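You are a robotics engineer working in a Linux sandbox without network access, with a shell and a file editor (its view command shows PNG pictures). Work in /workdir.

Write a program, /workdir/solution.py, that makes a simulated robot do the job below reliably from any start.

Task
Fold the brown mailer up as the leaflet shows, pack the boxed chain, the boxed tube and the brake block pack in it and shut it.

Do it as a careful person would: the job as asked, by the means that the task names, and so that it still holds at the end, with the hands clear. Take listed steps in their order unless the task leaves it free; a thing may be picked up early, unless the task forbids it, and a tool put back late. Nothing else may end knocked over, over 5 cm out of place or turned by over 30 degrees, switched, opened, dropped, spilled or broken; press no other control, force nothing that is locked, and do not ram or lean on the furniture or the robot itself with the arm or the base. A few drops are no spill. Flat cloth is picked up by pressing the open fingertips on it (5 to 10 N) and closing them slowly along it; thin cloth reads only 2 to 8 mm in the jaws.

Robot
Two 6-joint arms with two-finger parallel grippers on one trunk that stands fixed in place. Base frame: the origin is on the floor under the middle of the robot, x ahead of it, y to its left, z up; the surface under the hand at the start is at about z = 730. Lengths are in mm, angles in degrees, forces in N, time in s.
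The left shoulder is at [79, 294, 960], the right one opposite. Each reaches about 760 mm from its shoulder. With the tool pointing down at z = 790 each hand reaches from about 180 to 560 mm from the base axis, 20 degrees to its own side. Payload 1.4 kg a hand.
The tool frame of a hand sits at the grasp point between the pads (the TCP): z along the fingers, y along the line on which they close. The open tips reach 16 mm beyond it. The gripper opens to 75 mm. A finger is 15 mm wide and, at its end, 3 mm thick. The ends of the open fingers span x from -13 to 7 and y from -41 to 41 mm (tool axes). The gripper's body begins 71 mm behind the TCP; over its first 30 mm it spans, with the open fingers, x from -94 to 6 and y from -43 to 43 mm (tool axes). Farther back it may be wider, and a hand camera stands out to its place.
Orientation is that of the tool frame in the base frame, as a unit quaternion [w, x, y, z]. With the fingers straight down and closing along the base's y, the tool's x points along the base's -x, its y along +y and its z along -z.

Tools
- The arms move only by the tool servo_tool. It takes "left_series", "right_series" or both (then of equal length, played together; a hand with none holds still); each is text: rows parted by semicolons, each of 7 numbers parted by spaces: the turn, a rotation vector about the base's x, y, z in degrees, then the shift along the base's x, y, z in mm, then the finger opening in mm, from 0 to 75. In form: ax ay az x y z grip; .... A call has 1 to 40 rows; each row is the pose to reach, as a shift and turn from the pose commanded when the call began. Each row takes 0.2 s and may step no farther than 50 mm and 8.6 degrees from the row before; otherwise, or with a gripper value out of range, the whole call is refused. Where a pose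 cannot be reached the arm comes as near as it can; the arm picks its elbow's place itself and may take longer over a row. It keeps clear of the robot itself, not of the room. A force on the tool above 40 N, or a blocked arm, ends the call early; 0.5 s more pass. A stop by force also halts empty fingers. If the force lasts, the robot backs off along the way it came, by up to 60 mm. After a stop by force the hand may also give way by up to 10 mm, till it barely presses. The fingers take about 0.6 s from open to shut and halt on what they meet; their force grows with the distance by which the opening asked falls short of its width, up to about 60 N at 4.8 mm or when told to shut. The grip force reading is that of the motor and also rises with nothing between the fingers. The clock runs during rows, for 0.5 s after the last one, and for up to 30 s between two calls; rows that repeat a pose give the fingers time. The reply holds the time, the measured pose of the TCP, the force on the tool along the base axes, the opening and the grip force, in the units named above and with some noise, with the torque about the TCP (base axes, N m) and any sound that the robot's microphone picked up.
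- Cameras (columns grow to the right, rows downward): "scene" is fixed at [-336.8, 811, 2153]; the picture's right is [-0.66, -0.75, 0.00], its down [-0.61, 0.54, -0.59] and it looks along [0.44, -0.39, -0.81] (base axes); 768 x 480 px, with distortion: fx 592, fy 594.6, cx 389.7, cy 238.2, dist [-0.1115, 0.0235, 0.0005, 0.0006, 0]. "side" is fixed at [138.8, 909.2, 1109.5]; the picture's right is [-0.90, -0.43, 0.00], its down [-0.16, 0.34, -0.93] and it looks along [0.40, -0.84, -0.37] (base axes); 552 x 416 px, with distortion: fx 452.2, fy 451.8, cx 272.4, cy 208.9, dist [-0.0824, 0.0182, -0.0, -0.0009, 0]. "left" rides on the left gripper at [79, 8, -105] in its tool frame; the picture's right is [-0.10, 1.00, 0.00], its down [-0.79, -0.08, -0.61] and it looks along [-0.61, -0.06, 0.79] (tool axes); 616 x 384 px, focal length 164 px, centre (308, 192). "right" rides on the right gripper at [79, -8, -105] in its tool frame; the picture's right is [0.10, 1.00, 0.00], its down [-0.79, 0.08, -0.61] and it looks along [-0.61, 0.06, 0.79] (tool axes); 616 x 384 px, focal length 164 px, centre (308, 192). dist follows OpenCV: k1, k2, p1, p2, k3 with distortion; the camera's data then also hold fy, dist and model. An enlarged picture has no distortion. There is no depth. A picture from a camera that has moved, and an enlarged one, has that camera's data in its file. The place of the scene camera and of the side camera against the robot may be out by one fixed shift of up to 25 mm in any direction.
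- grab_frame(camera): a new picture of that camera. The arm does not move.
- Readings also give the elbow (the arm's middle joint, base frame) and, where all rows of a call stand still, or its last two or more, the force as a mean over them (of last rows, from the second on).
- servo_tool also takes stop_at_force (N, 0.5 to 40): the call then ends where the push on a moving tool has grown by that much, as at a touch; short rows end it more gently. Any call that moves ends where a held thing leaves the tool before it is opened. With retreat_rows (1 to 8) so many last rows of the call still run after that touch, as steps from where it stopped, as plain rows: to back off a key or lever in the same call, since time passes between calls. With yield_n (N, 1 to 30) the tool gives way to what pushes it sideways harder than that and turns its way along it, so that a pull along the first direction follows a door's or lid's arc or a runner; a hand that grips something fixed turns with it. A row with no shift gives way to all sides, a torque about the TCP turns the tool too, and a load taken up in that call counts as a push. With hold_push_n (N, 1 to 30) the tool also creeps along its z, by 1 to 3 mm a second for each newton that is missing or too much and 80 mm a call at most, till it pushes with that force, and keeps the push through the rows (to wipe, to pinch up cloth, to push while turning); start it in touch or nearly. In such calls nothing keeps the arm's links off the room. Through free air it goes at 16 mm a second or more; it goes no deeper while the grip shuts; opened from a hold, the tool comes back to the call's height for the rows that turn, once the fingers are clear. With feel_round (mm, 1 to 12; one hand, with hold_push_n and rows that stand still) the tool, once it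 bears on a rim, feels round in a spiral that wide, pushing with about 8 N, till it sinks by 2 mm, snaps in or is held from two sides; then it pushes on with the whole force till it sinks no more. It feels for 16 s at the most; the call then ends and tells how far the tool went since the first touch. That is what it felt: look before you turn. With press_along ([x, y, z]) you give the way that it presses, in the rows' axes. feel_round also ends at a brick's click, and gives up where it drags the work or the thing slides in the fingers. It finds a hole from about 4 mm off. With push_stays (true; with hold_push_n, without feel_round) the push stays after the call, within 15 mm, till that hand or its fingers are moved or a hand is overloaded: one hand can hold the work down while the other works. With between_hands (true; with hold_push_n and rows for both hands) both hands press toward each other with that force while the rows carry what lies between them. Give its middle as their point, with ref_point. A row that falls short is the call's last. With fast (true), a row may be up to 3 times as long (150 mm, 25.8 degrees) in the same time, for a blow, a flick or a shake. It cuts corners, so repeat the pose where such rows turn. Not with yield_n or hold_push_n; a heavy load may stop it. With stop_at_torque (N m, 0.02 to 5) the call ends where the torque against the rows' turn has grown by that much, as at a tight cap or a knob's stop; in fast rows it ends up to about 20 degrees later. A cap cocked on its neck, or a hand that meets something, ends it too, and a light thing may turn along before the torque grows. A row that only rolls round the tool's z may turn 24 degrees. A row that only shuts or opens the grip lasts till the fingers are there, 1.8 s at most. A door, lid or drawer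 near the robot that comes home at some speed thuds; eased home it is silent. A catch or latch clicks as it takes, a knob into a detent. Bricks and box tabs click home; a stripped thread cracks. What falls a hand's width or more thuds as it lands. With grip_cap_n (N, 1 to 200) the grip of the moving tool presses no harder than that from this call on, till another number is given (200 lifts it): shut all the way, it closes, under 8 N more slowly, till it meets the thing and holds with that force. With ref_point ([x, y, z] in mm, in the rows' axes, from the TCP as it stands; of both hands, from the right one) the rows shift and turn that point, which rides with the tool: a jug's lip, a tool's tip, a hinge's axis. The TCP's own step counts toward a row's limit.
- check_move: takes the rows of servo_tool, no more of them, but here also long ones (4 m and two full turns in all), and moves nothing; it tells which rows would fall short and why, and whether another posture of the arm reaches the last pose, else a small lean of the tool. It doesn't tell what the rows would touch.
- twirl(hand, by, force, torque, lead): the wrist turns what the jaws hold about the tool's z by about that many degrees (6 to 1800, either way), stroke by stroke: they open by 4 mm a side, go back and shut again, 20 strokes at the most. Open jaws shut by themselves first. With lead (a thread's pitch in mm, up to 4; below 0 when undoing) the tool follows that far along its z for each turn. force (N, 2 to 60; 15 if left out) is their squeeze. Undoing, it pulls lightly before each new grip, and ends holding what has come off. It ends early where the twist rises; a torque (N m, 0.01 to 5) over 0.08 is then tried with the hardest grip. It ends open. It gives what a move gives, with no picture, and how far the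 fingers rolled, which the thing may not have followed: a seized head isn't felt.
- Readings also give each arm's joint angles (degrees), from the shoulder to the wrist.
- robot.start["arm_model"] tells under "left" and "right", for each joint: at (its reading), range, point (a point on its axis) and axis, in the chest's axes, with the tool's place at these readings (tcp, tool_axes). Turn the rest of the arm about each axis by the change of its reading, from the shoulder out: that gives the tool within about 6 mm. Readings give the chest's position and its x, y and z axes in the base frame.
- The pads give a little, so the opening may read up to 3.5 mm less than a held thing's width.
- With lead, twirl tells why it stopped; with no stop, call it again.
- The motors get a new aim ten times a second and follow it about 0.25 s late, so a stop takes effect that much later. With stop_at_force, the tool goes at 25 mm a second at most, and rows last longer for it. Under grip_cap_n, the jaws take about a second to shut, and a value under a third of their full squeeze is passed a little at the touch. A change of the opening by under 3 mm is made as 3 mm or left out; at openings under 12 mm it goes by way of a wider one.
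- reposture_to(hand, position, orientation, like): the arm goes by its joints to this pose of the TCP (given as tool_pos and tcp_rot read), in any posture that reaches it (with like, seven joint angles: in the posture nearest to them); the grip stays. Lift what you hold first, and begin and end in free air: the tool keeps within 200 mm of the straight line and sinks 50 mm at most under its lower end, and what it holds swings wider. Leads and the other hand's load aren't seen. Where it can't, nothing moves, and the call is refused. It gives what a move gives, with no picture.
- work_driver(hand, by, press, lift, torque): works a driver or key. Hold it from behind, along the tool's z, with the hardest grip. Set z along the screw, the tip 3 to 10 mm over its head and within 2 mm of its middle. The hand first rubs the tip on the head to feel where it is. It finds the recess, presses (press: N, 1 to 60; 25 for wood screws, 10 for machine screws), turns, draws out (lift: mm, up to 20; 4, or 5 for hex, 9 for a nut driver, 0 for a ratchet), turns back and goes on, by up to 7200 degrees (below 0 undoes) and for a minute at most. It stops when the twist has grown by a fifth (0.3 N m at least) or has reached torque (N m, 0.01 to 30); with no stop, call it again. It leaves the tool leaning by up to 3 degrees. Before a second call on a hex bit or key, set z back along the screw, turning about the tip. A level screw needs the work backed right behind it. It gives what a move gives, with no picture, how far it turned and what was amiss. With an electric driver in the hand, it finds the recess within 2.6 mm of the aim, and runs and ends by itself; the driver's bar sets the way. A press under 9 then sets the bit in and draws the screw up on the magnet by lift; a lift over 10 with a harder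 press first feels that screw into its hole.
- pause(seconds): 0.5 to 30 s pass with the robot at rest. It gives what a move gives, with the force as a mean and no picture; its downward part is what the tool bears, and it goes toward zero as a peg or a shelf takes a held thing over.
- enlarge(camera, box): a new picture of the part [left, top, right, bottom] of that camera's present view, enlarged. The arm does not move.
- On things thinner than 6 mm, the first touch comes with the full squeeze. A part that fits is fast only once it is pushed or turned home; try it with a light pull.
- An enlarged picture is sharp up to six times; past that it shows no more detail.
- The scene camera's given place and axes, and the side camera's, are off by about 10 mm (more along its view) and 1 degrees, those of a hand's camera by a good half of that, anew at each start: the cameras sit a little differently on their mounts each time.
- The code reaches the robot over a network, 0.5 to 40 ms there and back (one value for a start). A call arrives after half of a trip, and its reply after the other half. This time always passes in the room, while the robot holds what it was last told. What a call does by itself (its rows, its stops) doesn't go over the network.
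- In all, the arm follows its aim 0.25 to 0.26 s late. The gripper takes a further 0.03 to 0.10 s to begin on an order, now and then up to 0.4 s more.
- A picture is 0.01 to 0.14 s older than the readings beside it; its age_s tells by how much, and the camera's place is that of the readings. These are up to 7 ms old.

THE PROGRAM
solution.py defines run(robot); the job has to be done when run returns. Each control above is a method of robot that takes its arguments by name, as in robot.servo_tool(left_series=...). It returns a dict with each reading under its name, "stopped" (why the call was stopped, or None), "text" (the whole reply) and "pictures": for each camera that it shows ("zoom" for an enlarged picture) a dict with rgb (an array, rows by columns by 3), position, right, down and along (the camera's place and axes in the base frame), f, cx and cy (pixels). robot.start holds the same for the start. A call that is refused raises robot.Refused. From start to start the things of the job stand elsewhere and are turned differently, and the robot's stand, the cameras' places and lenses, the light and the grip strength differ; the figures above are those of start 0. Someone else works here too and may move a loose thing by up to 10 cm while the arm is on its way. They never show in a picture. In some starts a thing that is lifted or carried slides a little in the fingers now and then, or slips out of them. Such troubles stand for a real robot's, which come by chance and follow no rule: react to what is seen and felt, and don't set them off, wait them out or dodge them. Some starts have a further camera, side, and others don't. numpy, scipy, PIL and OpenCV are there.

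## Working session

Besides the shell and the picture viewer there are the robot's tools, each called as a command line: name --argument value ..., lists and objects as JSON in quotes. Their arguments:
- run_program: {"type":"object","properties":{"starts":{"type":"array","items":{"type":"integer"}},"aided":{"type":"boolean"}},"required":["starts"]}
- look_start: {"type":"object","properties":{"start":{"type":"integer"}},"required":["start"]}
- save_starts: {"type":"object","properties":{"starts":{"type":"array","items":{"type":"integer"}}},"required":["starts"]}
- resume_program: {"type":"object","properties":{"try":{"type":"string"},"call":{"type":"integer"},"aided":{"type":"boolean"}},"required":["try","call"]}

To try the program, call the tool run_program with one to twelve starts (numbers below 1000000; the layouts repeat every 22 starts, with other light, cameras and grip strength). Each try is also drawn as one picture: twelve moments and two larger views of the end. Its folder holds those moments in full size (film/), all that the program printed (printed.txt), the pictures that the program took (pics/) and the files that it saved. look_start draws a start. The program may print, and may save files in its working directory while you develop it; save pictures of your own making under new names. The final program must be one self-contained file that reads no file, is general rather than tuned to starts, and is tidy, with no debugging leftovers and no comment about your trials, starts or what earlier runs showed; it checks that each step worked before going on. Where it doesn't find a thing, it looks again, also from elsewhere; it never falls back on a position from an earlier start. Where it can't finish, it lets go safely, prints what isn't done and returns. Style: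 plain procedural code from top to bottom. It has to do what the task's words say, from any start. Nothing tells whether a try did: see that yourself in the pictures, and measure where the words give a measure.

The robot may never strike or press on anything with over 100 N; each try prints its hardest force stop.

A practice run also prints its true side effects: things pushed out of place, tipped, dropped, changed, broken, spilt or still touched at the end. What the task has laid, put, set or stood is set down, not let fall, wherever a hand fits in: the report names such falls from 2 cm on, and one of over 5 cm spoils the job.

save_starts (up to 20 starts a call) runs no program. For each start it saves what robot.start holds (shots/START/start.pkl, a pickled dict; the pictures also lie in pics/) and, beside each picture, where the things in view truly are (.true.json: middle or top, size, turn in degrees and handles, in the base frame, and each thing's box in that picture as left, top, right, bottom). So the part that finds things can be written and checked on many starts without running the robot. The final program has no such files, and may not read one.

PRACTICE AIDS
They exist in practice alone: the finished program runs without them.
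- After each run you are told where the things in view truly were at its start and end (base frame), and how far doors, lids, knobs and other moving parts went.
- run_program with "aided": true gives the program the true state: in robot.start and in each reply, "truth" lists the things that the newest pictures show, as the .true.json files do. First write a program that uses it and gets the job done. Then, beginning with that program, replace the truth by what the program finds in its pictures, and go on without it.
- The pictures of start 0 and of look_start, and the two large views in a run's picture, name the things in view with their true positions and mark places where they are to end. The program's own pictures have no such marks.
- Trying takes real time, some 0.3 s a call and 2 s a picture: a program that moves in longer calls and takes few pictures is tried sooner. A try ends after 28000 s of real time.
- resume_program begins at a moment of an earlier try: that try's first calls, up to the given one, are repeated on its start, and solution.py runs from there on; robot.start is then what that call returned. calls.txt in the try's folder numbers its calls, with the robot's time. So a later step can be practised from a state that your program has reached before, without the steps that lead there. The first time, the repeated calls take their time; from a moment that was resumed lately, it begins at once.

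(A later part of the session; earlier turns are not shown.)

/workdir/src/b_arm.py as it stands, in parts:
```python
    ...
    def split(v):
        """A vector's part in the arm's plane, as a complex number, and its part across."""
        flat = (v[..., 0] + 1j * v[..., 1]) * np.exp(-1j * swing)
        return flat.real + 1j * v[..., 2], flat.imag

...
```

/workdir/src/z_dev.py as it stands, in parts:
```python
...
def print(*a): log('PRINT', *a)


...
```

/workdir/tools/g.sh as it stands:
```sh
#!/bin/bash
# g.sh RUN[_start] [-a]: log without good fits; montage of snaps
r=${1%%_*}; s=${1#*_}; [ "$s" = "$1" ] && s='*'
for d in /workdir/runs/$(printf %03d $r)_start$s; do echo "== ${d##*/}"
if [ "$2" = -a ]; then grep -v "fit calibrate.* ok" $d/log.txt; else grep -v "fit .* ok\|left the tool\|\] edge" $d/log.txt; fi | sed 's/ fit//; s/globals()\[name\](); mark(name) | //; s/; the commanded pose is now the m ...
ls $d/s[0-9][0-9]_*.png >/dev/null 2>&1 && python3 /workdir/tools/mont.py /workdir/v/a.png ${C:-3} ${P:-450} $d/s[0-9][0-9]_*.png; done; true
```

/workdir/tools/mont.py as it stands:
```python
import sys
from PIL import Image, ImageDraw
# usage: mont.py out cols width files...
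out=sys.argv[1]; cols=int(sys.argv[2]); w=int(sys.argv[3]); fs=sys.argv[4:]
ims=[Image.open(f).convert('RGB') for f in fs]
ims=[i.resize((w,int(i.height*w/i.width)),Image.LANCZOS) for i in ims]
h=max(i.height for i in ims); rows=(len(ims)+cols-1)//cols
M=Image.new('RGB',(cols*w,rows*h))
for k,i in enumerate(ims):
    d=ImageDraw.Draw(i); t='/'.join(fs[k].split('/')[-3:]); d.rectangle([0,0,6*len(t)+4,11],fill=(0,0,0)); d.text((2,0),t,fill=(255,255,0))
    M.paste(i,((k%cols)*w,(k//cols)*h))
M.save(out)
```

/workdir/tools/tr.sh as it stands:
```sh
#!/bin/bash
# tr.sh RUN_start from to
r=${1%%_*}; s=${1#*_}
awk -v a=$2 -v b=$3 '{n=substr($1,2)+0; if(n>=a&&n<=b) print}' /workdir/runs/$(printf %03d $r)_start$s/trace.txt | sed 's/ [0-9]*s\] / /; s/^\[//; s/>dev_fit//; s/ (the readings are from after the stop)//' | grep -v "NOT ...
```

```bash
cd /workdir && W=190 tools/g.sh 90 | grep -v "MARK\|NOTE stopped\|spot"
```

```text
== 090_start1
[294 627s] NOTE heard click, click
[331 694s] FAIL roll_side(LEFT, 22) | need(S["clicks"] > clicks, f"the {side} tabs do not click in") | raise RuntimeError(what) | RuntimeError: the left tabs do not click in
[331 694s] real time 1135
== 090_start25
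[325 699s] FAIL roll_side(RIGHT, 28) | need(S["clicks"] > clicks, f"the {side} tabs do not click in") | raise RuntimeError(what) | RuntimeError: the right tabs do not click in
[325 699s] real time 1112
== 090_start27
[130 254s] NOTE left hand out of reach, approached as far as the arm can row 16 (row 16: the arm would meet the robot's body; short by 11.0 mm and 2.0 degrees)
[135 262s] PRINT right front ear: the fingers missed the card
[141 272s] NOTE left hand out of reach, approached as far as the arm can row 12 (row 12: the arm would meet the robot's body; short by 4.0 mm and 1.0 degrees)
[146 280s] PRINT right front ear: the fingers missed the card
[152 290s] NOTE left hand out of reach, approached as far as the arm can row 12 (row 12: the arm would meet the robot's body; short by 3.0 mm and 1.0 degrees)
[157 298s] PRINT right front ear: the fingers missed the card
[162 304s] FAIL need(work_fold(ear, 83, lambda attempt: turn_ear(ear, 155 + 5 * attempt)) or fold(ear) > 72, f"the {ear} springs back") | raise RuntimeError(what) | RuntimeError: the right f
[162 304s] real time 385
== 090_start28
[319 653s] STOPPED place>keep stopped in row 5 (left hand): the force on the tool passed its limit at 47 N (the readings are from after the stop)
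[320 654s] FAIL lt, v) | place(LEFT, [over(-95, v, 22, 33)], grip=20) | move(hand, poses, rest=3, **options) | play(hand, rows + [(A, grip)] * rest, **options) | need(not why or let_go and n
[320 654s] real time 1024
== 090_start29
[57 94s] STOPPED wait>keep stopped (left hand): the force on the tool passed its limit at 40 N (the readings are from after the stop)
[189 433s] FAIL need(work_fold(ear, 83, lambda attempt: overfold(ear, 157 + 4 * attempt)) or fold(ear) > 72, f"the {ear} springs back") | raise RuntimeError(what) | RuntimeError: the left ba
[189 433s] real time 643
== 090_start30
[102 171s] PRINT front wall: the fingers missed the card
[333 682s] FAIL roll_side(RIGHT, 28) | need(S["clicks"] > clicks, f"the {side} tabs do not click in") | raise RuntimeError(what) | RuntimeError: the right tabs do not click in
[333 682s] real time 1111
== 090_start31
[283 600s] NOTE heard click, click
[314 652s] NOTE heard click, click
[538 1190s] END M450,140,-127 FW=90 LBE=90 LFE=90 LIW=98 LLW=91 LOW=90 LWT=81 LID=35 RFE=90 RLW=88 TF=81
[538 1190s] real time 1959
== 090_start34
[5 7s] survey l FAILED 23/105:-0.41 47/116:-0.07 err57,-7,13
[89 166s] STOPPED press>keep stopped in row 5 (left hand): the force on the tool passed its limit at 40 N (the readings are from after the stop)
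[89 166s] PRINT front wall: stopped in row 5 (left hand): the force on the tool passed its limit at 40 N (the readings are from after the stop)
[245 556s] FAIL need(work_fold(ear, 83, lambda attempt: overfold(ear, 157 + 4 * attempt)) or fold(ear) > 72, f"the {ear} springs back") | raise RuntimeError(what) | RuntimeError: the left ba
[245 556s] real time 795
== 090_start36
[120 236s] PRINT right front ear: the left hand does not reach [290. 188. 779.]
[280 602s] NOTE heard click, click
[300 637s] NOTE heard click, click
[498 1127s] END M453,128,-124 FW=89 LBE=90 LFE=90 LIW=98 LLW=92 LOW=90 LWT=82 LID=91 RFE=90 TF=89
[498 1127s] real time 1832
== 090_start39
[275 584s] NOTE heard click, click
[310 646s] STOPPED roll_side>keep stopped in row 6 (left hand): the force on the tool passed its limit at 46 N (the readings are from after the stop)
[312 650s] FAIL roll_side(LEFT, 22) | need(S["clicks"] > clicks, f"the {side} tabs do not click in") | raise RuntimeError(what) | RuntimeError: the left tabs do not click in
[312 650s] real time 1080
== 090_start40
[284 619s] NOTE heard click, click
[309 664s] STOPPED roll_side>keep stopped in row 7 (left hand): the force on the tool passed its limit at 42 N (the readings are from after the stop)
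[315 672s] STOPPED roll_side>keep stopped in row 6 (left hand): the force on the tool passed its limit at 48 N (the readings are from after the stop)
[322 683s] FAIL roll_side(LEFT, 22) | need(S["clicks"] > clicks, f"the {side} tabs do not click in") | raise RuntimeError(what) | RuntimeError: the left tabs do not click in
[322 683s] real time 1124
== 090_start41
[278 572s] NOTE heard click, click
[288 582s] FAIL roll_side(LEFT, 22) | move(side, [frame(55 * UP) @ outside, outside], grip=0, rest=1) | play(hand, rows + [(A, grip)] * rest, **options) | raise RuntimeError(f"the {hand} han
[288 582s] real time 975
```

```bash
cd /workdir && W=170 tools/tr.sh 90_39 245 312
```

```text
245 stand_walls>release l @-96,33,50 z-1,58 F-1,1,3 w23.9 g0
246 stand_walls>release l @-91,21,57 z0,58 F2,3,-5 w23.9 g0
247 stand_walls l @-94,-16,100 z0,25 F-3,-3,-1 w23.9 g0
248 stand_walls>clamp_ears r @93,20,38 z-1,41 F1,-4,8 w2.1 g60 M390,164,-58,t1
249 clamp_ears>glance l @-94,-17,100 z0,25 F-4,-3,-1 w23.9 g0
250 fit glance l ok 82/103:0.30 err-10,4,0 BW=87
251 clamp_ears>place l @-93,-1,22 z0,33 F-1,-1,2 w19.9 g0
252 clamp_ears>place l @-95,-1,21 z0,33 F1,0,3 w19.9 g0
253 stand_walls>clamp_ears l @-96,-1,21 z0,33 F2,1,0 w2.1 g60 M390,164,-58 LBE=89 LFE=89
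254 stand_walls>clamp_ears l @-97,4,6 z0,28 F-1,-7,20 w2.7 g10 M393,165,-60 LBE=88 LOW=20 RBE=88
255 stand_walls>clamp_ears l @-97,3,6 z-1,27 F2,0,12 w2.7 g9 LBE=89 LOW=19
256 clamp_ears>release r @96,20,40 z0,42 F-1,1,3 w2.1 g60
257 clamp_ears>release r @96,20,40 z0,42 F0,-1,2 w19.9 g0
258 clamp_ears>release r @95,-19,81 z-1,42 F-2,6,-3 w19.9 g0
259 clamp_ears>glance r @81,-29,127 z0,28 F3,-8,-1 w39.9 g0 BW=88 FW=89
260 fit glance r ok 76/111:0.20 err-10,6,1 FW=88 BW=89 LID=-1 !LOW31/19
260 MARK stand_walls real 847 M393,165,-60 BW=88 FW=89 LBE=89 LFE=89 LIW=1 LOW=19 LWT=1 RFE=90
261 join_walls>roll_side r @225,-23,54 z0,18 F0,-1,3 w0.0 g46
262 join_walls>roll_side r @111,-20,98 z0,28 F4,-9,1 w52.9 g0 RBE=89 RIW=14 ROW=88 RWT=19
263 join_walls>roll_side r @76,-20,39 z0,29 F0,0,5 w46.2 g0 RBE=90 RIW=23 ROW=90 RWT=100
264 join_walls>roll_side r @92,-18,20 z0,29 F0,-2,17 w15.8 g30 M393,166,-60 RIW=96 RWT=74
265 join_walls>roll_side r @94,-17,20 z0,29 F0,-3,15 w8.6 g42 M393,167,-60 FW=87 LBE=90 LFE=90 LOW=24 RIW=110 RWT=71
266 join_walls>roll_side r @96,-23,12 z0,28 F-1,1,3 w25.6 g0 RIW=109 RWT=70
267 roll_side>place r @95,-10,34 z0,28 F0,-3,-2 w25.6 g0
268 roll_side>place r @95,-12,34 z0,28 F-3,9,-2 w25.6 g0
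269 join_walls>roll_side r @95,-10,35 z0,28 F-1,3,-1 w8.6 g30 RWT=71
270 join_walls>roll_side r @96,-12,29 z0,28 F2,-8,29 w8.8 g31 RIW=108 RWT=72
271 join_walls>roll_side r @96,-11,16 z0,28 F1,-4,4 w25.8 g0 RIW=104 RWT=75
272 roll_side>place r @95,-10,34 z0,28 F-3,8,-4 w25.8 g0
273 roll_side>place r @95,-10,36 z0,28 F-1,5,-3 w25.8 g0
274 join_walls>roll_side r @96,-11,36 z0,27 F-3,10,0 w9.0 g20 RWT=76
275 NOTE heard click, click
275 join_walls>roll_side r @96,-11,28 z0,28 F2,-11,25 w9.0 g21 M393,167,-59 RIW=100 RWT=80
276 join_walls>roll_side r @96,-11,16 z0,28 F0,-3,4 w26.0 g0 RIW=99
277 join_walls>place r @94,4,12 z0,27 F3,-10,2 w26.0 g0
278 join_walls>place r @95,3,10 z0,26 F1,-7,2 w26.0 g0
279 join_walls r @96,3,9 z0,26 F1,-3,4 w8.8 g28 RIW=100 RWT=81
280 join_walls r @96,0,7 z0,25 F-2,4,14 w8.8 g28
281 join_walls>release l @-95,-3,6 z-1,28 F0,0,12 w2.7 g9
282 join_walls>release l @-91,-1,7 z0,28 F-1,-2,6 w13.7 g0 LFE=89
283 join_walls>release l @-88,-19,51 z0,28 F0,0,-4 w13.7 g0 LFE=92 LOW=25
284 join_walls>glance l @-81,-29,123 z0,22 F-1,-1,-3 w39.7 g0 BW=87 LFE=89
285 fit glance l ok 79/115:0.20 err-11,3,0 RBE=90 ROW=90 RWT=81 RIW=98
286 join_walls>roll_side l @-218,-6,68 z0,12 F1,0,3 w0.0 g46 FW=88
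287 join_walls>roll_side l @-110,-26,94 z0,21 F-5,-2,0 w52.7 g0
288 join_walls>roll_side l @-78,-25,33 z0,22 F-1,0,3 w46.2 g0
289 join_walls>roll_side l @-94,-24,9 z0,22 F1,1,0 w11.3 g0
290 join_walls>roll_side l @-95,-25,8 z0,22 F2,2,-1 w6.5 g0
291 join_walls>roll_side l @-91,-23,9 z1,22 F3,1,-2 w25.6 g0 LOW=21
292 roll_side>place l @-94,-11,34 z0,22 F5,2,-4 w25.6 g0 LOW=25
293 roll_side>place l @-94,-9,36 z0,22 F0,-1,-3 w25.6 g0
294 join_walls>roll_side l @-96,-8,37 z0,22 F-2,-4,0 w2.5 g13 LFE=90
295 join_walls>roll_side l @-95,-5,17 z0,23 F-1,-1,17 w2.9 g10 FW=91
296 join_walls>roll_side l @-96,-9,14 z0,22 F0,1,2 w25.6 g0 LBE=87 LFE=89
297 roll_side>place l @-96,-9,34 z0,22 F-1,0,-4 w25.6 g0
298 roll_side>place l @-94,-10,37 z0,22 F3,4,-4 w25.6 g0
299 join_walls>roll_side l @-95,-10,37 z0,22 F0,1,0 w2.5 g15
300 join_walls>roll_side l @-95,-8,17 z0,23 F-1,-2,20 w2.7 g16 LFE=91
301 join_walls>roll_side l @-98,-10,14 z0,22 F0,-1,3 w25.6 g0 LFE=89
302 roll_side>place l @-94,-23,35 z0,22 F0,0,-3 w25.6 g0 RIW=99
303 roll_side>place l @-94,-22,36 z0,22 F4,3,-4 w25.6 g0
304 join_walls>roll_side l @-96,-22,36 z0,22 F1,-1,0 w2.5 g20 LFE=90
305 join_walls>roll_side l @-95,-20,16 z0,23 F-4,-3,20 w2.7 g16
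306 join_walls>roll_side l @-97,-23,13 z-1,22 F-3,-1,3 w25.6 g0 LFE=89
307 roll_side>place l @-95,2,34 z0,22 F4,2,-4 w25.6 g0
308 roll_side>place l @-95,2,36 z0,22 F1,2,-5 w25.6 g0
309 join_walls>roll_side l @-96,2,37 z0,22 F4,2,0 w2.3 g14 LBE=89 LFE=90
310 STOPPED roll_side>keep stopped in row 6 (left hand): the force on the tool passed its limit at 46 N; the commanded pose is now the measured one
310 join_walls>roll_side l @-94,1,34 z0,22 F-3,-6,15 w2.7 g9 LBE=92 LFE=93
311 join_walls>roll_side r @95,3,9 z1,26 F0,-2,4 w8.8 g27
312 join_walls>roll_side l @-97,-1,32 z0,21 F1,-1,2 w25.6 g0 LBE=90 LFE=89
312 FAIL globals()[name](); mark(name) | roll_side(LEFT, 22) | need(S["clicks"] > clicks, f"the {side} tabs do not click in") | raise RuntimeError(what) | RuntimeError: t
312 real time 1080
```

```bash
cd /workdir && W=170 tools/tr.sh 90_41 250 290; cat tools/rl.py; python3 tools/rl.py '090_*'
```

```text
250 take_other_ear>place r @95,17,38 z0,45 F1,-8,3 w30.0 g0
251 take_other_ear>place r @95,19,39 z0,46 F0,-3,1 w30.0 g0
252 take_other_ear>shut_on_card r @95,19,39 z0,46 F-1,3,3 w2.0 g51 M390,164,-57 RBE=91
253 stand_walls>release l @-95,0,7 z0,26 F1,0,5 w2.8 g8
254 stand_walls>release l @-90,2,8 z1,27 F1,-1,3 w19.7 g0 M389,165,-57 LFE=89 RBE=90
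255 stand_walls>release l @-89,-12,49 z1,26 F-1,1,-4 w19.8 g0 LOW=25
256 stand_walls>clamp_ears r @95,17,36 z0,46 F-1,0,10 w2.0 g51 M389,166,-57
257 clamp_ears>glance l @-96,-17,99 z0,24 F1,0,-5 w23.8 g0 M390,166,-57
258 fit glance l ok 75/107:0.22 err-13,9,3 !LOW31/25
259 clamp_ears>place l @-96,-3,22 z0,33 F-1,-1,1 w19.8 g0
260 clamp_ears>place l @-95,-1,22 z0,33 F-5,0,3 w19.8 g0
261 stand_walls>clamp_ears l @-95,-2,22 z0,33 F-2,0,4 w2.0 g51 M389,165,-57 LFE=90
262 stand_walls>clamp_ears l @-98,0,6 z0,27 F-4,-8,24 w2.8 g9 M390,166,-57 LBE=89 LFE=89 LOW=20
263 stand_walls>clamp_ears l @-96,-3,9 z0,25 F2,0,0 w2.8 g9 M389,165,-56 LOW=24 RBE=91
264 clamp_ears>release r @95,18,38 z1,47 F0,0,4 w2.0 g51
265 clamp_ears>release r @96,18,37 z1,47 F2,-6,2 w20.0 g0 M386,165,-56 LBE=90 LOW=25
266 clamp_ears>release r @95,-24,77 z0,47 F-1,5,-2 w20.0 g0 M386,166,-56 LFE=90
267 clamp_ears>glance r @81,-27,127 z0,29 F0,1,1 w40.0 g0 BW=90 FW=89
268 fit glance r ok 80/106:0.27 err-12,11,1 FW=90 !LOW31/25
268 MARK stand_walls real 888 M386,166,-56 BW=90 FW=89 LBE=90 LFE=90 LIW=1 LOW=25 LWT=1 RFE=89
269 join_walls>roll_side r @227,-22,51 z0,18 F0,-10,1 w0.0 g40
270 join_walls>roll_side r @112,-20,99 z0,29 F4,-9,1 w53.0 g0 M384,168,-56 LBE=91 LFE=91 RFE=90 RIW=10 ROW=90 RWT=14
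271 join_walls>roll_side r @77,-18,39 z0,29 F2,-7,4 w46.2 g0 M383,168,-56 LFE=90 RIW=28 RWT=99
272 join_walls>roll_side r @90,-17,20 z-1,29 F0,-1,18 w14.8 g23 M382,170,-56 LBE=92 LFE=91 RBE=90 RIW=99 RWT=73
273 join_walls>roll_side r @93,-16,20 z0,29 F0,-2,13 w8.7 g35 M383,171,-56 FW=88 LOW=26 RIW=108
274 join_walls>roll_side r @94,-20,13 z0,28 F0,-2,3 w25.7 g0 M384,170,-56 RIW=106
275 roll_side>place r @94,-9,35 z0,28 F0,-3,-2 w25.7 g0 RIW=105 RWT=74
276 roll_side>place r @96,-12,34 z0,28 F-3,9,-3 w25.7 g0
277 join_walls>roll_side r @95,-13,34 z0,28 F0,2,0 w9.1 g18 M385,169,-56 RIW=104 RWT=76
278 NOTE heard click, click
278 join_walls>roll_side r @94,-10,26 z0,28 F2,-10,22 w9.5 g21 M386,170,-55 FW=87 RIW=100 RWT=80
279 join_walls>roll_side r @95,-10,16 z0,28 F0,1,3 w26.4 g0 RIW=99
280 join_walls>place r @95,5,12 z0,27 F1,-7,2 w26.4 g0 M385,170,-55
281 join_walls>place r @96,-1,7 z0,26 F0,4,1 w26.4 g0
282 join_walls r @95,-1,7 z0,26 F-2,6,3 w8.7 g35 M386,170,-55 RIW=100 RWT=81
283 join_walls r @95,-3,4 z0,25 F1,-3,11 w8.7 g35
284 join_walls>release l @-97,-6,8 z-1,24 F3,3,-1 w2.7 g8
285 join_walls>release l @-95,-5,9 z0,24 F3,2,-2 w13.7 g0 LFE=89 LOW=24
286 join_walls>release l @-89,-9,34 z0,24 F-2,1,-3 w13.7 g0 LFE=92 LOW=25
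287 join_walls>glance l @-82,-29,124 z0,22 F-4,-1,-2 w39.7 g0 BW=86 LFE=89
288 fit glance l ok 74/116:0.15 71/112:0.15 err-12,8,2 RFE=90 RBE=90 ROW=90 RWT=82 RIW=99
288 FAIL globals()[name](); mark(name) | roll_side(LEFT, 22) | move(side, [frame(55 * UP) @ outside, outside], grip=0, rest=1) | play(hand, rows + [(A, grip)] * rest, **o
288 real time 975
import re,glob,sys
for g in sys.argv[1:]:
  for d in sorted(glob.glob(f'/workdir/runs/{g}')):
    A={};out=[];k=None
    for l in open(d+'/trace.txt'):
        if ' fit ' not in l: A.update({a:int(b) for a,b in re.findall(r'(\w+)=(-?\d+)',l)})
        if 'heard' in l and out: out[-1]+=' CLICK'*l.count('click'); k=None
        m=re.match(r'\[(\d+) \d+s\] (\S+) ([lr]) @(\S+) z(\S+) F(\S+) w(\S+) g(\S+)(.*)',l)
        if not m: continue
        if m[2].startswith('roll_side>glance') : k=0; s=m[3].upper(); out.append(f"{d[-11:].split('/')[-1]} {m[1]} {s} FW{A['FW']} BW{A['BW']}"); continue
        if k is not None:
            k+=1
            if 3<=k<=5: out[-1]+=f" | @{m[4]} F{m[6].split(',')[2]} w{float(m[7]):.0f} g{m[8]} T{A[s+'WT']} I{A[s+'IW']}"+(f" FW{A['FW']}" if k==3 else '')
    print(*out,sep='\n')
```

```bash
cd /workdir && W=150 tools/tr.sh 90_1 279 310 | grep -v "place \|release"; echo; W=150 tools/tr.sh 90_40 268 300 | grep -v "place \|release"
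```

```text
279 stand_walls>clamp_ears l @-98,5,6 z-1,28 F-2,-5,18 w2.9 g10 M411,152,-63 LBE=87 LOW=16 RBE=87
280 stand_walls>clamp_ears l @-98,3,5 z-1,28 F-1,-2,17 w2.9 g9 LOW=15
284 clamp_ears>glance r @83,-28,125 z0,29 F4,-9,-1 w40.0 g0 BW=88 FW=88
285 fit glance r ok 81/110:0.25 err-3,2,0 FW=88 BW=88 !LBE94/87 !LOW30/12 !RBE93/87
285 MARK stand_walls real 914 M411,152,-63 BW=88 FW=88 LBE=87 LFE=87 LIW=1 LOW=12 LWT=1 RBE=87 RFE=89
286 join_walls>roll_side r @228,-24,51 z0,18 F0,0,2 w0.0 g44
287 join_walls>roll_side r @111,-20,101 z0,29 F5,-5,2 w52.9 g0 LOW=11 RBE=90 RFE=90 RIW=11 ROW=90 RWT=16
288 join_walls>roll_side r @78,-20,38 z0,28 F0,-1,5 w46.3 g0 RIW=25 RWT=99
289 join_walls>roll_side r @93,-18,19 z0,29 F0,-1,16 w14.6 g16 LFE=88 RIW=100 RWT=72
290 join_walls>roll_side r @94,-19,18 z0,29 F1,-6,16 w8.8 g23 RIW=104 RWT=76
291 join_walls>roll_side r @96,-23,12 z0,28 F0,-1,3 w25.9 g0 RIW=101 RWT=78
294 NOTE heard click, click
294 join_walls>roll_side r @96,-9,39 z0,28 F4,-9,1 w9.2 g28 RWT=81
295 join_walls>roll_side r @97,-10,30 z1,28 F2,-11,30 w9.2 g28 RIW=99
296 join_walls>roll_side r @96,-11,16 z0,28 F0,0,2 w25.9 g0 LOW=10 RIW=98
299 join_walls r @96,2,9 z0,26 F-3,7,4 w8.8 g27 RWT=82
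300 join_walls r @94,-1,6 z0,25 F-1,5,12 w8.8 g27
304 join_walls>glance l @-78,-29,125 z0,22 F-3,-3,-2 w39.8 g0 BW=87
305 fit glance l ok 72/110:0.17 80/114:0.22 err-1,2,1 RFE=90 RBE=90 ROW=90 RWT=81 RIW=98 !LBE94/87
306 join_walls>roll_side l @-228,-23,50 z0,12 F0,2,0 w0.0 g44
307 join_walls>roll_side l @-109,-22,97 z0,22 F0,1,1 w53.1 g0 M411,153,-63
308 join_walls>roll_side l @-78,-23,35 z0,22 F1,-1,3 w46.1 g0
309 join_walls>roll_side l @-95,-22,10 z0,22 F-2,-2,0 w12.1 g0 LFE=89
310 join_walls>roll_side l @-95,-22,10 z0,22 F2,0,-1 w6.1 g0

268 stand_walls>clamp_ears l @-97,2,8 z0,27 F1,1,2 w2.9 g16 M385,186,-57 LBE=89 LFE=89 RFE=89
272 clamp_ears>glance r @80,-29,126 z0,28 F-1,3,2 w40.0 g0 BW=89 FW=84
273 fit glance r ok 83/112:0.25 err-10,-5,-1 FW=84 BW=88
273 MARK stand_walls real 909 M385,186,-57 BW=89 FW=84 LBE=89 LFE=89 LOW=31 LWT=1 RFE=90
274 join_walls>roll_side r @225,-22,52 z1,18 F0,-9,1 w0.0 g46
275 join_walls>roll_side r @112,-20,100 z1,29 F3,-4,4 w53.3 g0 M385,187,-57 RBE=90 RIW=11 ROW=90 RWT=15
276 join_walls>roll_side r @77,-18,39 z0,29 F1,-1,6 w46.1 g0 RIW=36 RWT=90
277 STOPPED roll_side>keep stopped in row 21 (right hand): the held thing left the tool; the commanded pose is now the measured one
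277 join_walls>roll_side r @93,-16,21 z0,29 F0,-2,3 w12.2 g9 M382,189,-56 LOW=30 RIW=106 RWT=69
278 join_walls>roll_side l @-97,3,8 z0,27 F0,0,2 w2.9 g16
279 join_walls>roll_side r @94,-16,21 z0,29 F2,-7,2 w8.6 g42 M383,190,-57 LBE=90 LFE=90 RWT=74
280 join_walls>roll_side r @94,-16,21 z0,29 F2,-7,2 w25.6 g0 RIW=105
283 join_walls>roll_side r @95,-12,35 z0,28 F-3,8,3 w9.0 g22 M383,189,-57 LBE=89 LFE=89 RWT=76
284 NOTE heard click, click
284 join_walls>roll_side r @96,-12,29 z0,27 F2,-9,29 w9.0 g23 M383,189,-56 RIW=100 RWT=80
285 join_walls>roll_side r @95,-11,14 z0,28 F0,0,2 w25.9 g0 M384,189,-56 RIW=99
288 join_walls r @95,2,8 z0,26 F-1,1,1 w8.6 g42 M384,188,-56 RIW=100
289 join_walls r @95,-1,5 z0,25 F0,0,13 w8.6 g42
293 join_walls>glance l @-83,-27,124 z0,22 F-3,-2,-2 w39.6 g0 BW=88 LFE=89
294 fit glance l ok 77/114:0.19 err-8,-6,-1 RBE=90 ROW=89 RWT=81 RIW=98
295 join_walls>roll_side l @-213,-3,76 z0,12 F1,2,1 w0.0 g46
296 join_walls>roll_side l @-110,-26,96 z0,21 F-4,-2,0 w52.9 g0 M384,189,-56
297 join_walls>roll_side l @-79,-25,34 z0,21 F-2,-1,2 w46.4 g0 FW=87
298 join_walls>roll_side l @-92,-19,15 z0,22 F0,-1,1 w13.3 g0
299 join_walls>roll_side l @-92,-19,15 z0,22 F-2,-3,0 w6.8 g0 LFE=93
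300 join_walls>roll_side l @-94,-19,14 z0,22 F4,1,-2 w25.6 g0 LFE=89
```

```bash
cd /workdir && W=150 tools/tr.sh 90_25 222 303 | grep -v "place \|>release r"
```

```text
222 pinch>press l @117,86,3 z9,0 F1,0,12 w48.3 g7 M363,297,-90 BW=-0 RBE=36
223 pinch>press l @113,86,9 z22,0 F5,-4,14 w45.9 g11 M363,297,-89 RBE=50
224 pinch>press l @107,86,13 z33,0 F6,1,15 w43.9 g9 M362,299,-88 RBE=62
225 pinch>wait l @107,86,13 z33,0 F5,0,16 w43.9 g9
226 raise_flap>pinch l @123,86,46 z11,0 F0,0,-3 w75.1 g0 M362,300,-88 RBE=34
227 look>travel l @3,-11,159 z0,10 F-1,6,0 w75.1 g0
228 fit look l ok 120/144:0.33 err-12,4,0 RBE=32
228 fit look l ok 123/151:0.16 123/151:0.16 err-12,4,0
229 grab>travel l @149,82,55 z-30,-1 F-5,-8,2 w23.1 g0
232 bend>grab l @114,85,26 z-33,0 F6,8,4 w3.4 g11 M360,303,-88 RBE=54
233 bend>grab l @111,85,28 z-32,0 F7,6,2 w2.4 g13 RBE=57
234 bend>grab l @109,84,29 z-31,0 F6,8,0 w2.4 g22 M359,304,-88 RBE=58
235 bend>grab l @110,86,30 z-31,0 F-2,-3,0 w2.0 g57 M360,301,-88 BW=0 RBE=59
236 grab>shut_on_card l @110,86,30 z-31,0 F-2,-3,0 w2.0 g57
237 raise_flap>bend l @78,86,31 z26,0 F1,-7,2 w2.0 g57 M361,304,-89,t1 BW=-0 RBE=116
238 bend>wait l @79,86,31 z26,0 F0,0,2 w2.0 g57
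239 raise_flap>bend l @105,86,33 z-16,0 F1,3,1 w2.0 g57 M360,300,-88 RBE=74
240 bend>release l @106,87,33 z-16,0 F-4,-8,2 w2.0 g57 M362,299,-88 RBE=73
241 bend>release l @105,86,33 z-16,0 F1,3,1 w29.9 g0 RBE=68
242 bend>release l @117,89,72 z-16,0 F0,2,-2 w29.9 g0
243 look>travel l @-1,-10,159 z0,10 F0,3,-1 w75.1 g0
244 fit look l ok 118/143:0.29 err-12,3,0 RBE=70
244 fit look l ok 124/150:0.29 err-12,3,0 RBE=67
245 overfold>travel l @93,80,76 z2,-1 F-1,-5,1 w75.1 g0
248 crease_sides>overfold l @62,87,4 z23,0 F4,5,12 w25.8 g0 RBE=151
249 overfold>wait l @62,87,4 z23,0 F3,5,12 w25.8 g0
250 crease_sides>overfold l @98,88,78 z11,0 F0,1,-2 w75.1 g0 M362,300,-88 RBE=90
251 look>travel l @2,-11,159 z0,10 F0,2,-1 w75.1 g0
252 fit look l ok 115/140:0.22 err-12,4,0 RBE=92
252 fit look l ok 122/147:0.23 err-12,4,0 RBE=90
252 MARK crease_sides real 863 M362,300,-88 BW=-0 FW=77 LBE=89 LFE=88 LOW=30 LWT=1 RBE=90 RFE=89 ROW=31 RWT=1
253 take>travel l @-15,-72,82 z-20,-1 F0,-1,1 w29.6 g0
256 take>shut_on_card l @-31,-70,38 z-20,0 F0,-1,0 w2.4 g58 M356,300,-88 FW=89 ROW=30
257 bring_to>carry l @156,-17,46 z-18,-8 F-5,-5,2 w2.4 g57 M423,148,-59,t3 BW=1 FW=85
260 carry>release l @-33,-59,39 z-20,0 F0,0,-1 w2.4 g57 M416,150,-59
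261 carry>release l @-33,-58,39 z-20,0 F-1,0,1 w30.3 g0 BW=-0 FW=77
262 carry>release l @-14,-55,77 z-20,0 F1,0,-2 w30.3 g0 M418,149,-58 LOW=29
263 look>travel l @-1,-10,158 z0,10 F6,4,0 w75.1 g0
264 fit look l ok 123/148:0.35 err-12,2,0
265 park>travel l @-290,49,199 z-1,0 F1,6,0 w75.1 g0
266 look>travel r @59,-42,150 z0,29 F1,-2,1 w75.1 g0
267 fit look r ok 121/148:0.34 err-12,2,0
268 look>travel r @1,-53,130 z0,34 F1,-4,0 w75.1 g0
269 fit look r ok 118/142:0.35 err-12,2,0
270 park>travel r @427,-399,199 z0,0 F5,3,1 w75.1 g0
271 look>travel l @0,-10,160 z0,10 F-6,-4,-1 w75.1 g0
272 fit look l ok 120/148:0.25 err-12,2,0
273 take>travel l @-95,106,71 z-1,-20 F-2,-1,2 w24.1 g0
276 take>shut_on_card l @-95,99,37 z0,-20 F5,9,0 w2.0 g57 M418,147,-58 LBE=90
277 stand_walls l @-93,38,51 z0,58 F0,-2,9 w2.0 g57 M428,149,-58,t1 BW=78
278 glance>travel r @93,-12,106 z0,31 F3,-7,0 w30.3 g0 LBE=89
279 fit glance r ok 95/122:0.29 err-14,3,1 BW=77 RIW=6
282 take_other_ear>shut_on_card r @94,27,44 z0,32 F-1,6,0 w2.0 g57
283 stand_walls>release l @-97,33,51 z1,59 F1,-2,4 w2.0 g57 M428,150,-58,t1 RBE=89
284 stand_walls>release l @-97,33,51 z0,59 F0,-1,3 w23.8 g0 M427,151,-58,t1 RBE=90
285 stand_walls>release l @-91,21,58 z1,59 F2,2,-4 w23.8 g0 M427,151,-57,t1
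286 stand_walls l @-93,-13,101 z0,25 F-3,-4,1 w23.8 g0
287 stand_walls>clamp_ears r @95,16,34 z0,40 F0,2,4 w2.0 g56 M428,150,-59 RBE=88
288 clamp_ears>glance l @-94,-15,100 z0,25 F-5,-3,1 w23.8 g0
289 fit glance l ok 89/113:0.29 err-14,3,0 BW=85
292 stand_walls>clamp_ears l @-97,-1,20 z0,33 F-1,0,1 w2.7 g8 M428,151,-60 LBE=86 LFE=87
293 stand_walls>clamp_ears l @-101,7,5 z-2,29 F-4,-3,13 w2.7 g9 M431,154,-63 LBE=84 LFE=85 LOW=17 RBE=85
294 stand_walls>clamp_ears l @-102,6,4 z-2,29 F-2,-1,15 w2.7 g10 LOW=10
298 clamp_ears>glance r @80,-29,126 z0,28 F3,-10,-2 w40.1 g0 BW=85 FW=90 LOW=6
299 fit glance r ok 79/112:0.22 err-13,1,0 FW=90 !LBE90/84 !LOW31/6
299 MARK stand_walls real 1003 M431,154,-63 BW=85 FW=90 LBE=84 LFE=85 LIW=1 LOW=6 LWT=1 RBE=85 RFE=89
300 join_walls>roll_side r @226,-24,52 z1,18 F-1,3,1 w0.0 g43 BW=41
301 join_walls>roll_side r @111,-19,99 z0,29 F4,-9,1 w53.0 g0 LOW=5 RBE=90 RIW=14 ROW=87 RWT=20
302 join_walls>roll_side r @73,-11,50 z-1,30 F4,-8,17 w46.6 g0 RBE=100 RFE=114 RIW=79 ROW=91 RWT=33
303 join_walls>roll_side r @92,-14,19 z0,30 F0,-1,11 w12.9 g6 LOW=4 RBE=90 RFE=90 RIW=123 ROW=90 RWT=51
```

```bash
cd /workdir && cat > tools/cl.py <<'EOF'
import re,glob,sys,pickle
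for g in sys.argv[1:]:
  for d in sorted(glob.glob(f'/workdir/runs/{g}')):
    A={};out=[];cur=None;est=''
    for l in open(d+'/trace.txt'):
        if ' fit ' not in l:
            A.update({a:int(b) for a,b in re.findall(r'(\w+)=(-?\d+)',l)})
            m=re.search(r' M(\d\S+)',l)
            if m: A['M']=m[1]
        elif cur is not None and 'glance r' in l: out[-1]+=f" => FW{A['FW']} BW{A['BW']} LOW{A['LOW']} est "+' '.join(re.findall(r'[FB]W=\d+',l)); cur=None
        elif cur is not None: out[-1]+=' est'+' '.join(re.findall(r'[FB]W=\d+',l))
        m=re.match(r'\[(\d+) \d+s\] (\S+) ([lr]) @(\S+) z(\S+) F(\S+) w(\S+) g(\S+)(.*)',l)
        if not m: continue
        if m[2]=='clamp_ears>glance' and m[3]=='l': cur=0; out.append(f"{d.split('/')[-1]} {m[1]} FW{A['FW']} BW{A['BW']}")
        if cur is not None and m[2].endswith('>clamp_ears') and m[3]=='l': out[-1]+=f" | @{m[4]} F{m[6].split(',')[2]} g{m[8]} {A['M']}"
    if out: print(*out,sep='\n')
EOF
python3 tools/cl.py '090_*'; W=150 tools/tr.sh 90_28 305 320
```

```text
090_start1 274 FW76 BW77 estBW=86 | @-96,-1,22 F1 g57 408,150,-61 | @-98,5,6 F18 g10 411,152,-63 | @-98,3,5 F17 g9 411,152,-63 => FW88 BW88 LOW12 est FW=88 BW=88
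090_start25 288 FW77 BW78 estBW=85 | @-97,-1,20 F1 g8 428,151,-60 | @-101,7,5 F13 g9 431,154,-63 | @-102,6,4 F15 g10 431,154,-63 => FW90 BW85 LOW6 est FW=90
090_start28 275 FW78 BW72 estBW=86 | @-94,3,26 F0 g7 379,170,-57 | @-95,5,8 F11 g7 379,170,-57 | @-96,-1,9 F-4 g8 377,167,-55 => FW78 BW87 LOW28 est BW=88
090_start28 296 FW78 BW87 estFW=80 BW=85 | @-92,7,33 F1 g8 376,165,-54 | @-94,14,15 F13 g10 376,165,-54 | @-95,11,16 F2 g10 376,164,-53 => FW78 BW87 LOW24 est BW=87
090_start28 317 FW78 BW87 estFW=81 BW=88
090_start30 296 FW77 BW77 estBW=86 | @-96,0,21 F0 g10 415,145,-62 | @-94,3,5 F15 g16 415,146,-62 | @-94,2,4 F16 g16 415,146,-62 => FW92 BW89 LOW31 est FW=92 BW=89
090_start31 262 FW77 BW77 estBW=86 | @-95,1,21 F1 g8 415,148,-62 | @-96,5,7 F16 g15 416,149,-63 | @-96,4,7 F12 g14 416,149,-63 => FW90 BW89 LOW30 est FW=90 BW=90
090_start36 259 FW78 BW77 estBW=86 | @-95,1,22 F4 g8 417,140,-63 | @-95,4,6 F10 g8 417,140,-63 | @-95,3,5 F11 g8 417,140,-63 => FW91 BW88 LOW29 est FW=91
090_start39 249 FW78 BW78 estBW=87 | @-96,-1,21 F0 g60 390,164,-58 | @-97,4,6 F20 g10 393,165,-60 | @-97,3,6 F12 g9 393,165,-60 => FW89 BW88 LOW19 est FW=88 BW=89
090_start40 262 FW78 BW72 estBW=87 | @-97,-1,20 F3 g9 385,185,-56 | @-96,4,7 F18 g16 386,187,-57 | @-97,2,8 F2 g16 385,186,-57 => FW84 BW89 LOW31 est FW=84 BW=88
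090_start41 236 FW77 BW67 estBW=87 | @-96,-1,21 F8 g8 391,163,-57 | @-96,2,6 F19 g8 391,163,-57 | @-96,0,7 F0 g7 391,163,-57 => FW79 BW88 LOW24 est FW=80
090_start41 257 FW79 BW88 est | @-95,-2,22 F4 g51 389,165,-57 | @-98,0,6 F24 g9 390,166,-57 | @-96,-3,9 F0 g9 389,165,-56 => FW89 BW90 LOW25 est FW=90
305 clamp_ears>release r @94,-22,78 z0,45 F-1,5,-1 w20.1 g0
306 clamp_ears>glance r @82,-29,128 z0,28 F3,-9,-1 w40.0 g0
307 fit glance r ok 77/111:0.21 err-8,3,0 BW=87 LID=-2 !LBE94/89 !LOW30/24
308 take_other_ear>glance r @94,-34,84 z0,44 F-1,6,-4 w30.1 g0
309 fit glance r ok 66/93:0.22 err-6,2,-1 !LBE94/89 !LOW30/24
310 take_other_ear>place r @95,17,38 z0,45 F1,-8,3 w30.1 g0
311 take_other_ear>place r @95,21,41 z0,45 F1,-7,1 w30.1 g0
312 take_other_ear>shut_on_card r @95,21,41 z0,45 F1,-7,2 w1.9 g55 RBE=90
313 stand_walls>release l @-97,15,16 z-1,29 F-3,-1,4 w2.8 g10
314 stand_walls>release l @-97,15,17 z-1,29 F-2,-1,2 w19.8 g0
315 stand_walls>release l @-87,2,54 z0,28 F0,1,-4 w19.8 g0
316 stand_walls>clamp_ears r @94,17,36 z0,47 F1,-2,7 w1.9 g55
317 clamp_ears>glance l @-95,-17,100 z0,24 F-2,1,-3 w23.9 g0
318 fit glance l ok 74/101:0.24 err-9,1,0 FW=81 BW=88 !LOW30/24
319 STOPPED place>keep stopped in row 5 (left hand): the force on the tool passed its limit at 47 N; the commanded pose is now the measured one
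319 clamp_ears>place l @-87,8,43 z0,33 F3,0,-2 w19.8 g0 M377,164,-54 LBE=88 LFE=84
320 clamp_ears>place r @95,21,39 z1,48 F0,-1,2 w1.9 g55
320 FAIL lt, v) | place(LEFT, [over(-95, v, 22, 33)], grip=20) | move(hand, poses, rest=3, **options) | play(hand, rows + [(A, grip)] * rest, **option
320 real time 1024
```

```bash
cd /workdir && W=150 tools/tr.sh 90_27 92 140 | grep -v "place \|wait"; grep "edge" runs/090_start27/log.txt
```

```text
93 take>shut_on_card l @-33,-75,37 z-21,1 F-2,-3,5 w2.3 g52 M404,248,-64 FW=89
94 bring_to>carry l @-133,-94,46 z-18,8 F4,1,-2 w2.3 g51 M334,299,-89,t3 BW=2 FW=86
97 carry>release l @-28,-59,40 z-20,0 F-3,-3,0 w2.3 g52 M336,299,-90,t1
98 carry>release l @-29,-59,40 z-20,0 F-1,-1,-1 w30.4 g0 M340,299,-90 FW=72
99 carry>release l @-12,-55,80 z-20,1 F-1,0,-2 w30.4 g0 M341,298,-90 FW=67
100 look>travel l @-1,-9,158 z0,10 F-1,-1,-2 w75.1 g0
101 fit look l ok 117/148:0.31 err11,1,1
102 grab>travel l @45,-89,79 z0,9 F-1,1,3 w22.3 g0
105 bend>grab l @46,-65,40 z0,11 F2,4,1 w2.9 g17 M345,298,-89 BW=-0 FW=78
106 bend>grab l @45,-65,40 z0,11 F-1,-2,1 w2.9 g16
107 bend>grab l @46,-64,40 z0,11 F0,-5,1 w2.9 g26 M345,297,-89 BW=0
108 bend>grab l @45,-64,41 z0,10 F-1,-4,1 w2.6 g52
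109 grab>shut_on_card l @45,-64,41 z0,10 F-1,-4,1 w2.6 g51
110 crease_front>bend l @45,-35,35 z-1,-39 F-1,-6,4 w2.6 g52 M342,298,-90 BW=-0 FW=128
112 crease_front>bend l @45,-67,41 z0,9 F-1,3,5 w2.6 g52 M341,299,-89 FW=80
113 bend>release l @45,-67,41 z0,9 F-4,-3,8 w2.6 g52
114 bend>release l @46,-67,41 z0,9 F-3,-2,1 w29.6 g0 FW=76
115 bend>release l @47,-73,84 z0,10 F-1,0,-5 w29.6 g0
116 look>travel l @-1,-9,160 z0,10 F0,0,0 w75.1 g0
117 fit look l ok 68/90:0.26 err11,1,0 FW=77
117 fit look l ok 102/143:0.13 102/143:0.13 err11,1,0
118 take>travel l @-132,-83,84 z0,13 F0,1,2 w29.9 g0
121 take>shut_on_card l @-132,-69,41 z0,14 F2,-3,2 w2.0 g52
122 crease_front>turn_ear l @-59,-55,44 z1,13 F0,1,-1 w2.0 g52 M317,283,-101,t7 FW=84 LFE=142
124 crease_front>turn_ear l @-88,-35,50 z1,13 F1,-2,2 w2.0 g52 M318,282,-102,t5 BW=-1 FW=80 LFE=83
125 turn_ear>release l @-87,-37,49 z1,13 F-1,2,0 w2.0 g52 M317,282,-101,t4 LFE=84
126 turn_ear>release l @-87,-35,50 z1,13 F1,-3,1 w30.2 g0 M317,282,-101 BW=-0 FW=76
127 turn_ear>release l @-90,-43,92 z0,14 F1,0,-2 w30.2 g0
128 look>travel l @2,-9,160 z0,10 F-1,-4,-2 w74.8 g0
129 fit look l ok 18/133:-0.34 111/147:0.28 err11,0,0 LFE=87
129 fit look l ok 120/160:0.27 err11,0,0
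130 NOTE left hand out of reach, approached as far as the arm can row 16 (row 16: the arm would meet the robot's body; short by 11.0 mm and 2.0 degree
130 take>travel l @133,-38,76 z1,16 F-1,-4,0 w29.9 g0
131 take>travel l @129,-12,96 z1,16 F0,-4,0 w29.9 g0
132 travel>travel l @129,-43,67 z0,14 F2,-2,2 w29.9 g0
135 take>shut_on_card l @128,-38,72 z0,14 F1,-1,-4 w0.0 g40
135 PRINT right front ear: the fingers missed the card
136 crease_front>back_off l @127,-37,72 z0,14 F1,-1,-3 w0.0 g41
137 crease_front>back_off l @127,-37,72 z0,14 F2,0,-1 w18.0 g0
138 crease_front>back_off l @128,-51,119 z0,13 F-1,1,-2 w18.0 g0
139 look>travel l @-2,-11,159 z0,10 F1,-5,-1 w74.8 g0
140 fit look l ok 102/139:0.26 err10,0,1
140 fit look l ok 107/148:0.24 err10,0,1
[45 65s] edge 285.0 [ 0.7 -0.1  0.4 -3.8  1.7  1.5 -0.6 -3.5 -2.4 -0.1 -0.3 -0.1 -0.9  0.   3.1] [ 0.5  0.4 -0.8 -2.2  1.9 -1.7  2.9  1.9 -0.3  0.1  0.6 -0.3  0.8 -0.1 -1.6]
```

```bash
cd /workdir && W=150 tools/tr.sh 90_29 136 189 | grep -v "place \|wait\|release\|travel"; echo; W=150 tools/tr.sh 90_34 195 245 | grep -v "place \|wait\|release\|travel"
```

```text
140 fit look l ok 108/137:0.21 err-6,8,0 LBE=25 LOW=34
140 fit look l ok 125/156:0.27 err-6,8,0 LWT=2
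144 take>shut_on_card l @1,-68,38 z20,2 F0,1,0 w2.4 g58 M352,285,-95 FW=88
145 crease_sides>tip_over l @91,-60,109 z-46,2 F-4,-4,6 w2.4 g58 M354,225,-86,t65 BW=5 FW=92 RFE=91 ROW=63
147 crease_sides>tip_over l @0,-63,37 z19,3 F2,2,10 w2.4 g58 M359,284,-96 BW=-0 FW=86 ROW=34
152 fit look l ok 109/134:0.30 err-6,6,1 RBE=25 ROW=34
152 fit look l ok 124/153:0.28 err-6,6,1 RWT=2 RIW=2 RLW=3
156 raise_flap>pinch l @-119,83,1 z3,-1 F0,-2,12 w74.4 g0
157 pinch>press l @-121,83,-1 z2,-1 F2,3,22 w73.9 g0
158 raise_flap>pinch l @-121,83,-1 z2,-1 F1,-4,21 w63.1 g8 M360,289,-96 BW=0 LOW=32
159 pinch>press l @-112,84,4 z-8,0 F0,-4,20 w51.7 g1 M361,289,-96 LBE=53
160 pinch>press l @-105,84,8 z-19,-1 F-2,0,18 w42.5 g0 LBE=75
161 pinch>press l @-102,84,12 z-32,0 F-5,-4,18 w42.0 g0 BW=-0 LBE=87
163 raise_flap>pinch l @-120,84,42 z-10,0 F0,-1,-2 w75.0 g0 M360,288,-96 LBE=49
165 fit look l ok 122/147:0.29 err-6,7,1 LBE=34 !LBE34/49
165 fit look l ok 130/157:0.30 err-6,7,1 LBE=49
169 crease_sides>overfold l @-59,84,5 z-21,0 F-2,-4,21 w25.5 g0 M361,289,-95 LBE=22
171 crease_sides>overfold l @-93,86,74 z-11,0 F0,1,-3 w75.0 g0 M360,288,-95
173 fit look l ok 121/144:0.27 err-6,7,0 LBE=92 !LBE92/22
173 fit look l ok 128/152:0.30 err-6,7,0 LBE=32 !LBE32/22
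177 crease_sides>overfold l @-58,84,5 z-21,0 F-2,-5,20 w22.9 g0 M361,290,-95 BW=0 LBE=21
179 crease_sides>overfold l @-93,86,73 z-11,0 F0,0,-4 w75.0 g0 M360,290,-95 BW=-0
181 fit look l ok 121/144:0.26 err-7,6,0 LBE=94
181 fit look l ok 128/155:0.29 err-7,6,0 LBE=32
185 crease_sides>overfold l @-57,84,4 z-22,0 F-2,-3,21 w20.2 g0 M361,292,-95 BW=0 LBE=20
187 crease_sides>overfold l @-94,86,74 z-11,0 F1,1,-4 w74.8 g0 M360,291,-95
189 fit look l ok 122/147:0.24 err-6,7,1 LBE=97
189 fit look l ok 128/156:0.27 err-6,7,1 LBE=29
189 FAIL globals()[name](); mark(name) | need(work_fold(ear, 83, lambda attempt: overfold(ear, 157 + 4 * attempt)) or fold(ear) > 72, f"the {ear} spri
189 real time 643

196 fit look l ok 113/139:0.33 err15,-9,-3 LBE=25 LOW=34 LLW=3
196 fit look l ok 129/157:0.34 err15,-9,-3
200 take>shut_on_card l @0,-67,37 z20,2 F0,0,1 w2.6 g53 M338,310,-88 FW=87
201 crease_sides>tip_over l @88,-58,110 z-46,2 F-3,-3,4 w2.6 g53 M350,254,-79,t65 BW=6 FW=92 RFE=91 ROW=63
203 crease_sides>tip_over l @-2,-60,37 z20,2 F0,5,6 w2.6 g53 M347,310,-89 BW=-0 FW=87 ROW=33
208 fit look l ok 111/137:0.32 err15,-10,-3 RBE=28 ROW=34 RLW=2
208 fit look l ok 127/155:0.31 err15,-10,-3 RBE=25
212 raise_flap>pinch l @-119,86,0 z4,0 F2,-5,12 w74.8 g0
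213 pinch>press l @-121,85,-2 z2,-1 F6,-2,22 w74.5 g0
214 raise_flap>pinch l @-123,86,-2 z2,-1 F1,-3,21 w60.6 g6 M348,316,-88 BW=0
215 pinch>press l @-112,86,3 z-7,0 F-1,5,18 w43.8 g0 M348,317,-88 BW=-0 LBE=60
216 pinch>press l @-108,87,8 z-20,0 F-4,-4,17 w42.3 g0 LBE=74
217 pinch>press l @-104,87,12 z-32,0 F-6,-1,15 w42.0 g0 LBE=85
219 raise_flap>pinch l @-122,87,44 z-10,0 F1,0,-2 w75.1 g0 LBE=48
221 fit look l ok 114/138:0.28 err15,-11,-3 LBE=34 !LBE34/48
221 fit look l ok 124/148:0.29 err14,-11,-3 LBE=48
225 crease_sides>overfold l @-60,86,5 z-21,0 F-2,-2,20 w26.4 g0 M348,316,-88 LBE=21
227 crease_sides>overfold l @-95,89,74 z-11,0 F0,1,-3 w74.5 g0 M348,315,-88
229 fit look l ok 112/139:0.23 err14,-11,-3 LBE=92 !LBE92/21
229 fit look l ok 121/150:0.27 err14,-11,-3 LBE=27 !LBE27/21
233 crease_sides>overfold l @-60,86,4 z-21,0 F-1,-5,20 w23.2 g0 M348,317,-88 BW=0 LBE=20 LOW=31 RBE=24
235 crease_sides>overfold l @-97,90,73 z-10,0 F-1,5,-4 w75.1 g0 BW=-0
237 fit look l ok 114/137:0.27 err15,-11,-3 LBE=94
237 fit look l ok 123/147:0.29 err15,-11,-3 LBE=27
241 crease_sides>overfold l @-58,87,4 z-21,0 F-1,4,20 w19.7 g0 M348,319,-88 BW=0 LBE=20
243 crease_sides>overfold l @-97,88,73 z-11,0 F-1,1,-3 w74.5 g0 M348,318,-88 BW=-0
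245 fit look l ok 116/141:0.26 err14,-11,-3 LBE=97 !LBE97/20
245 fit look l ok 124/149:0.26 err14,-11,-3 LBE=27 !LBE27/20
245 FAIL globals()[name](); mark(name) | need(work_fold(ear, 83, lambda attempt: overfold(ear, 157 + 4 * attempt)) or fold(ear) > 72, f"the {ear} spri
245 real time 795
```

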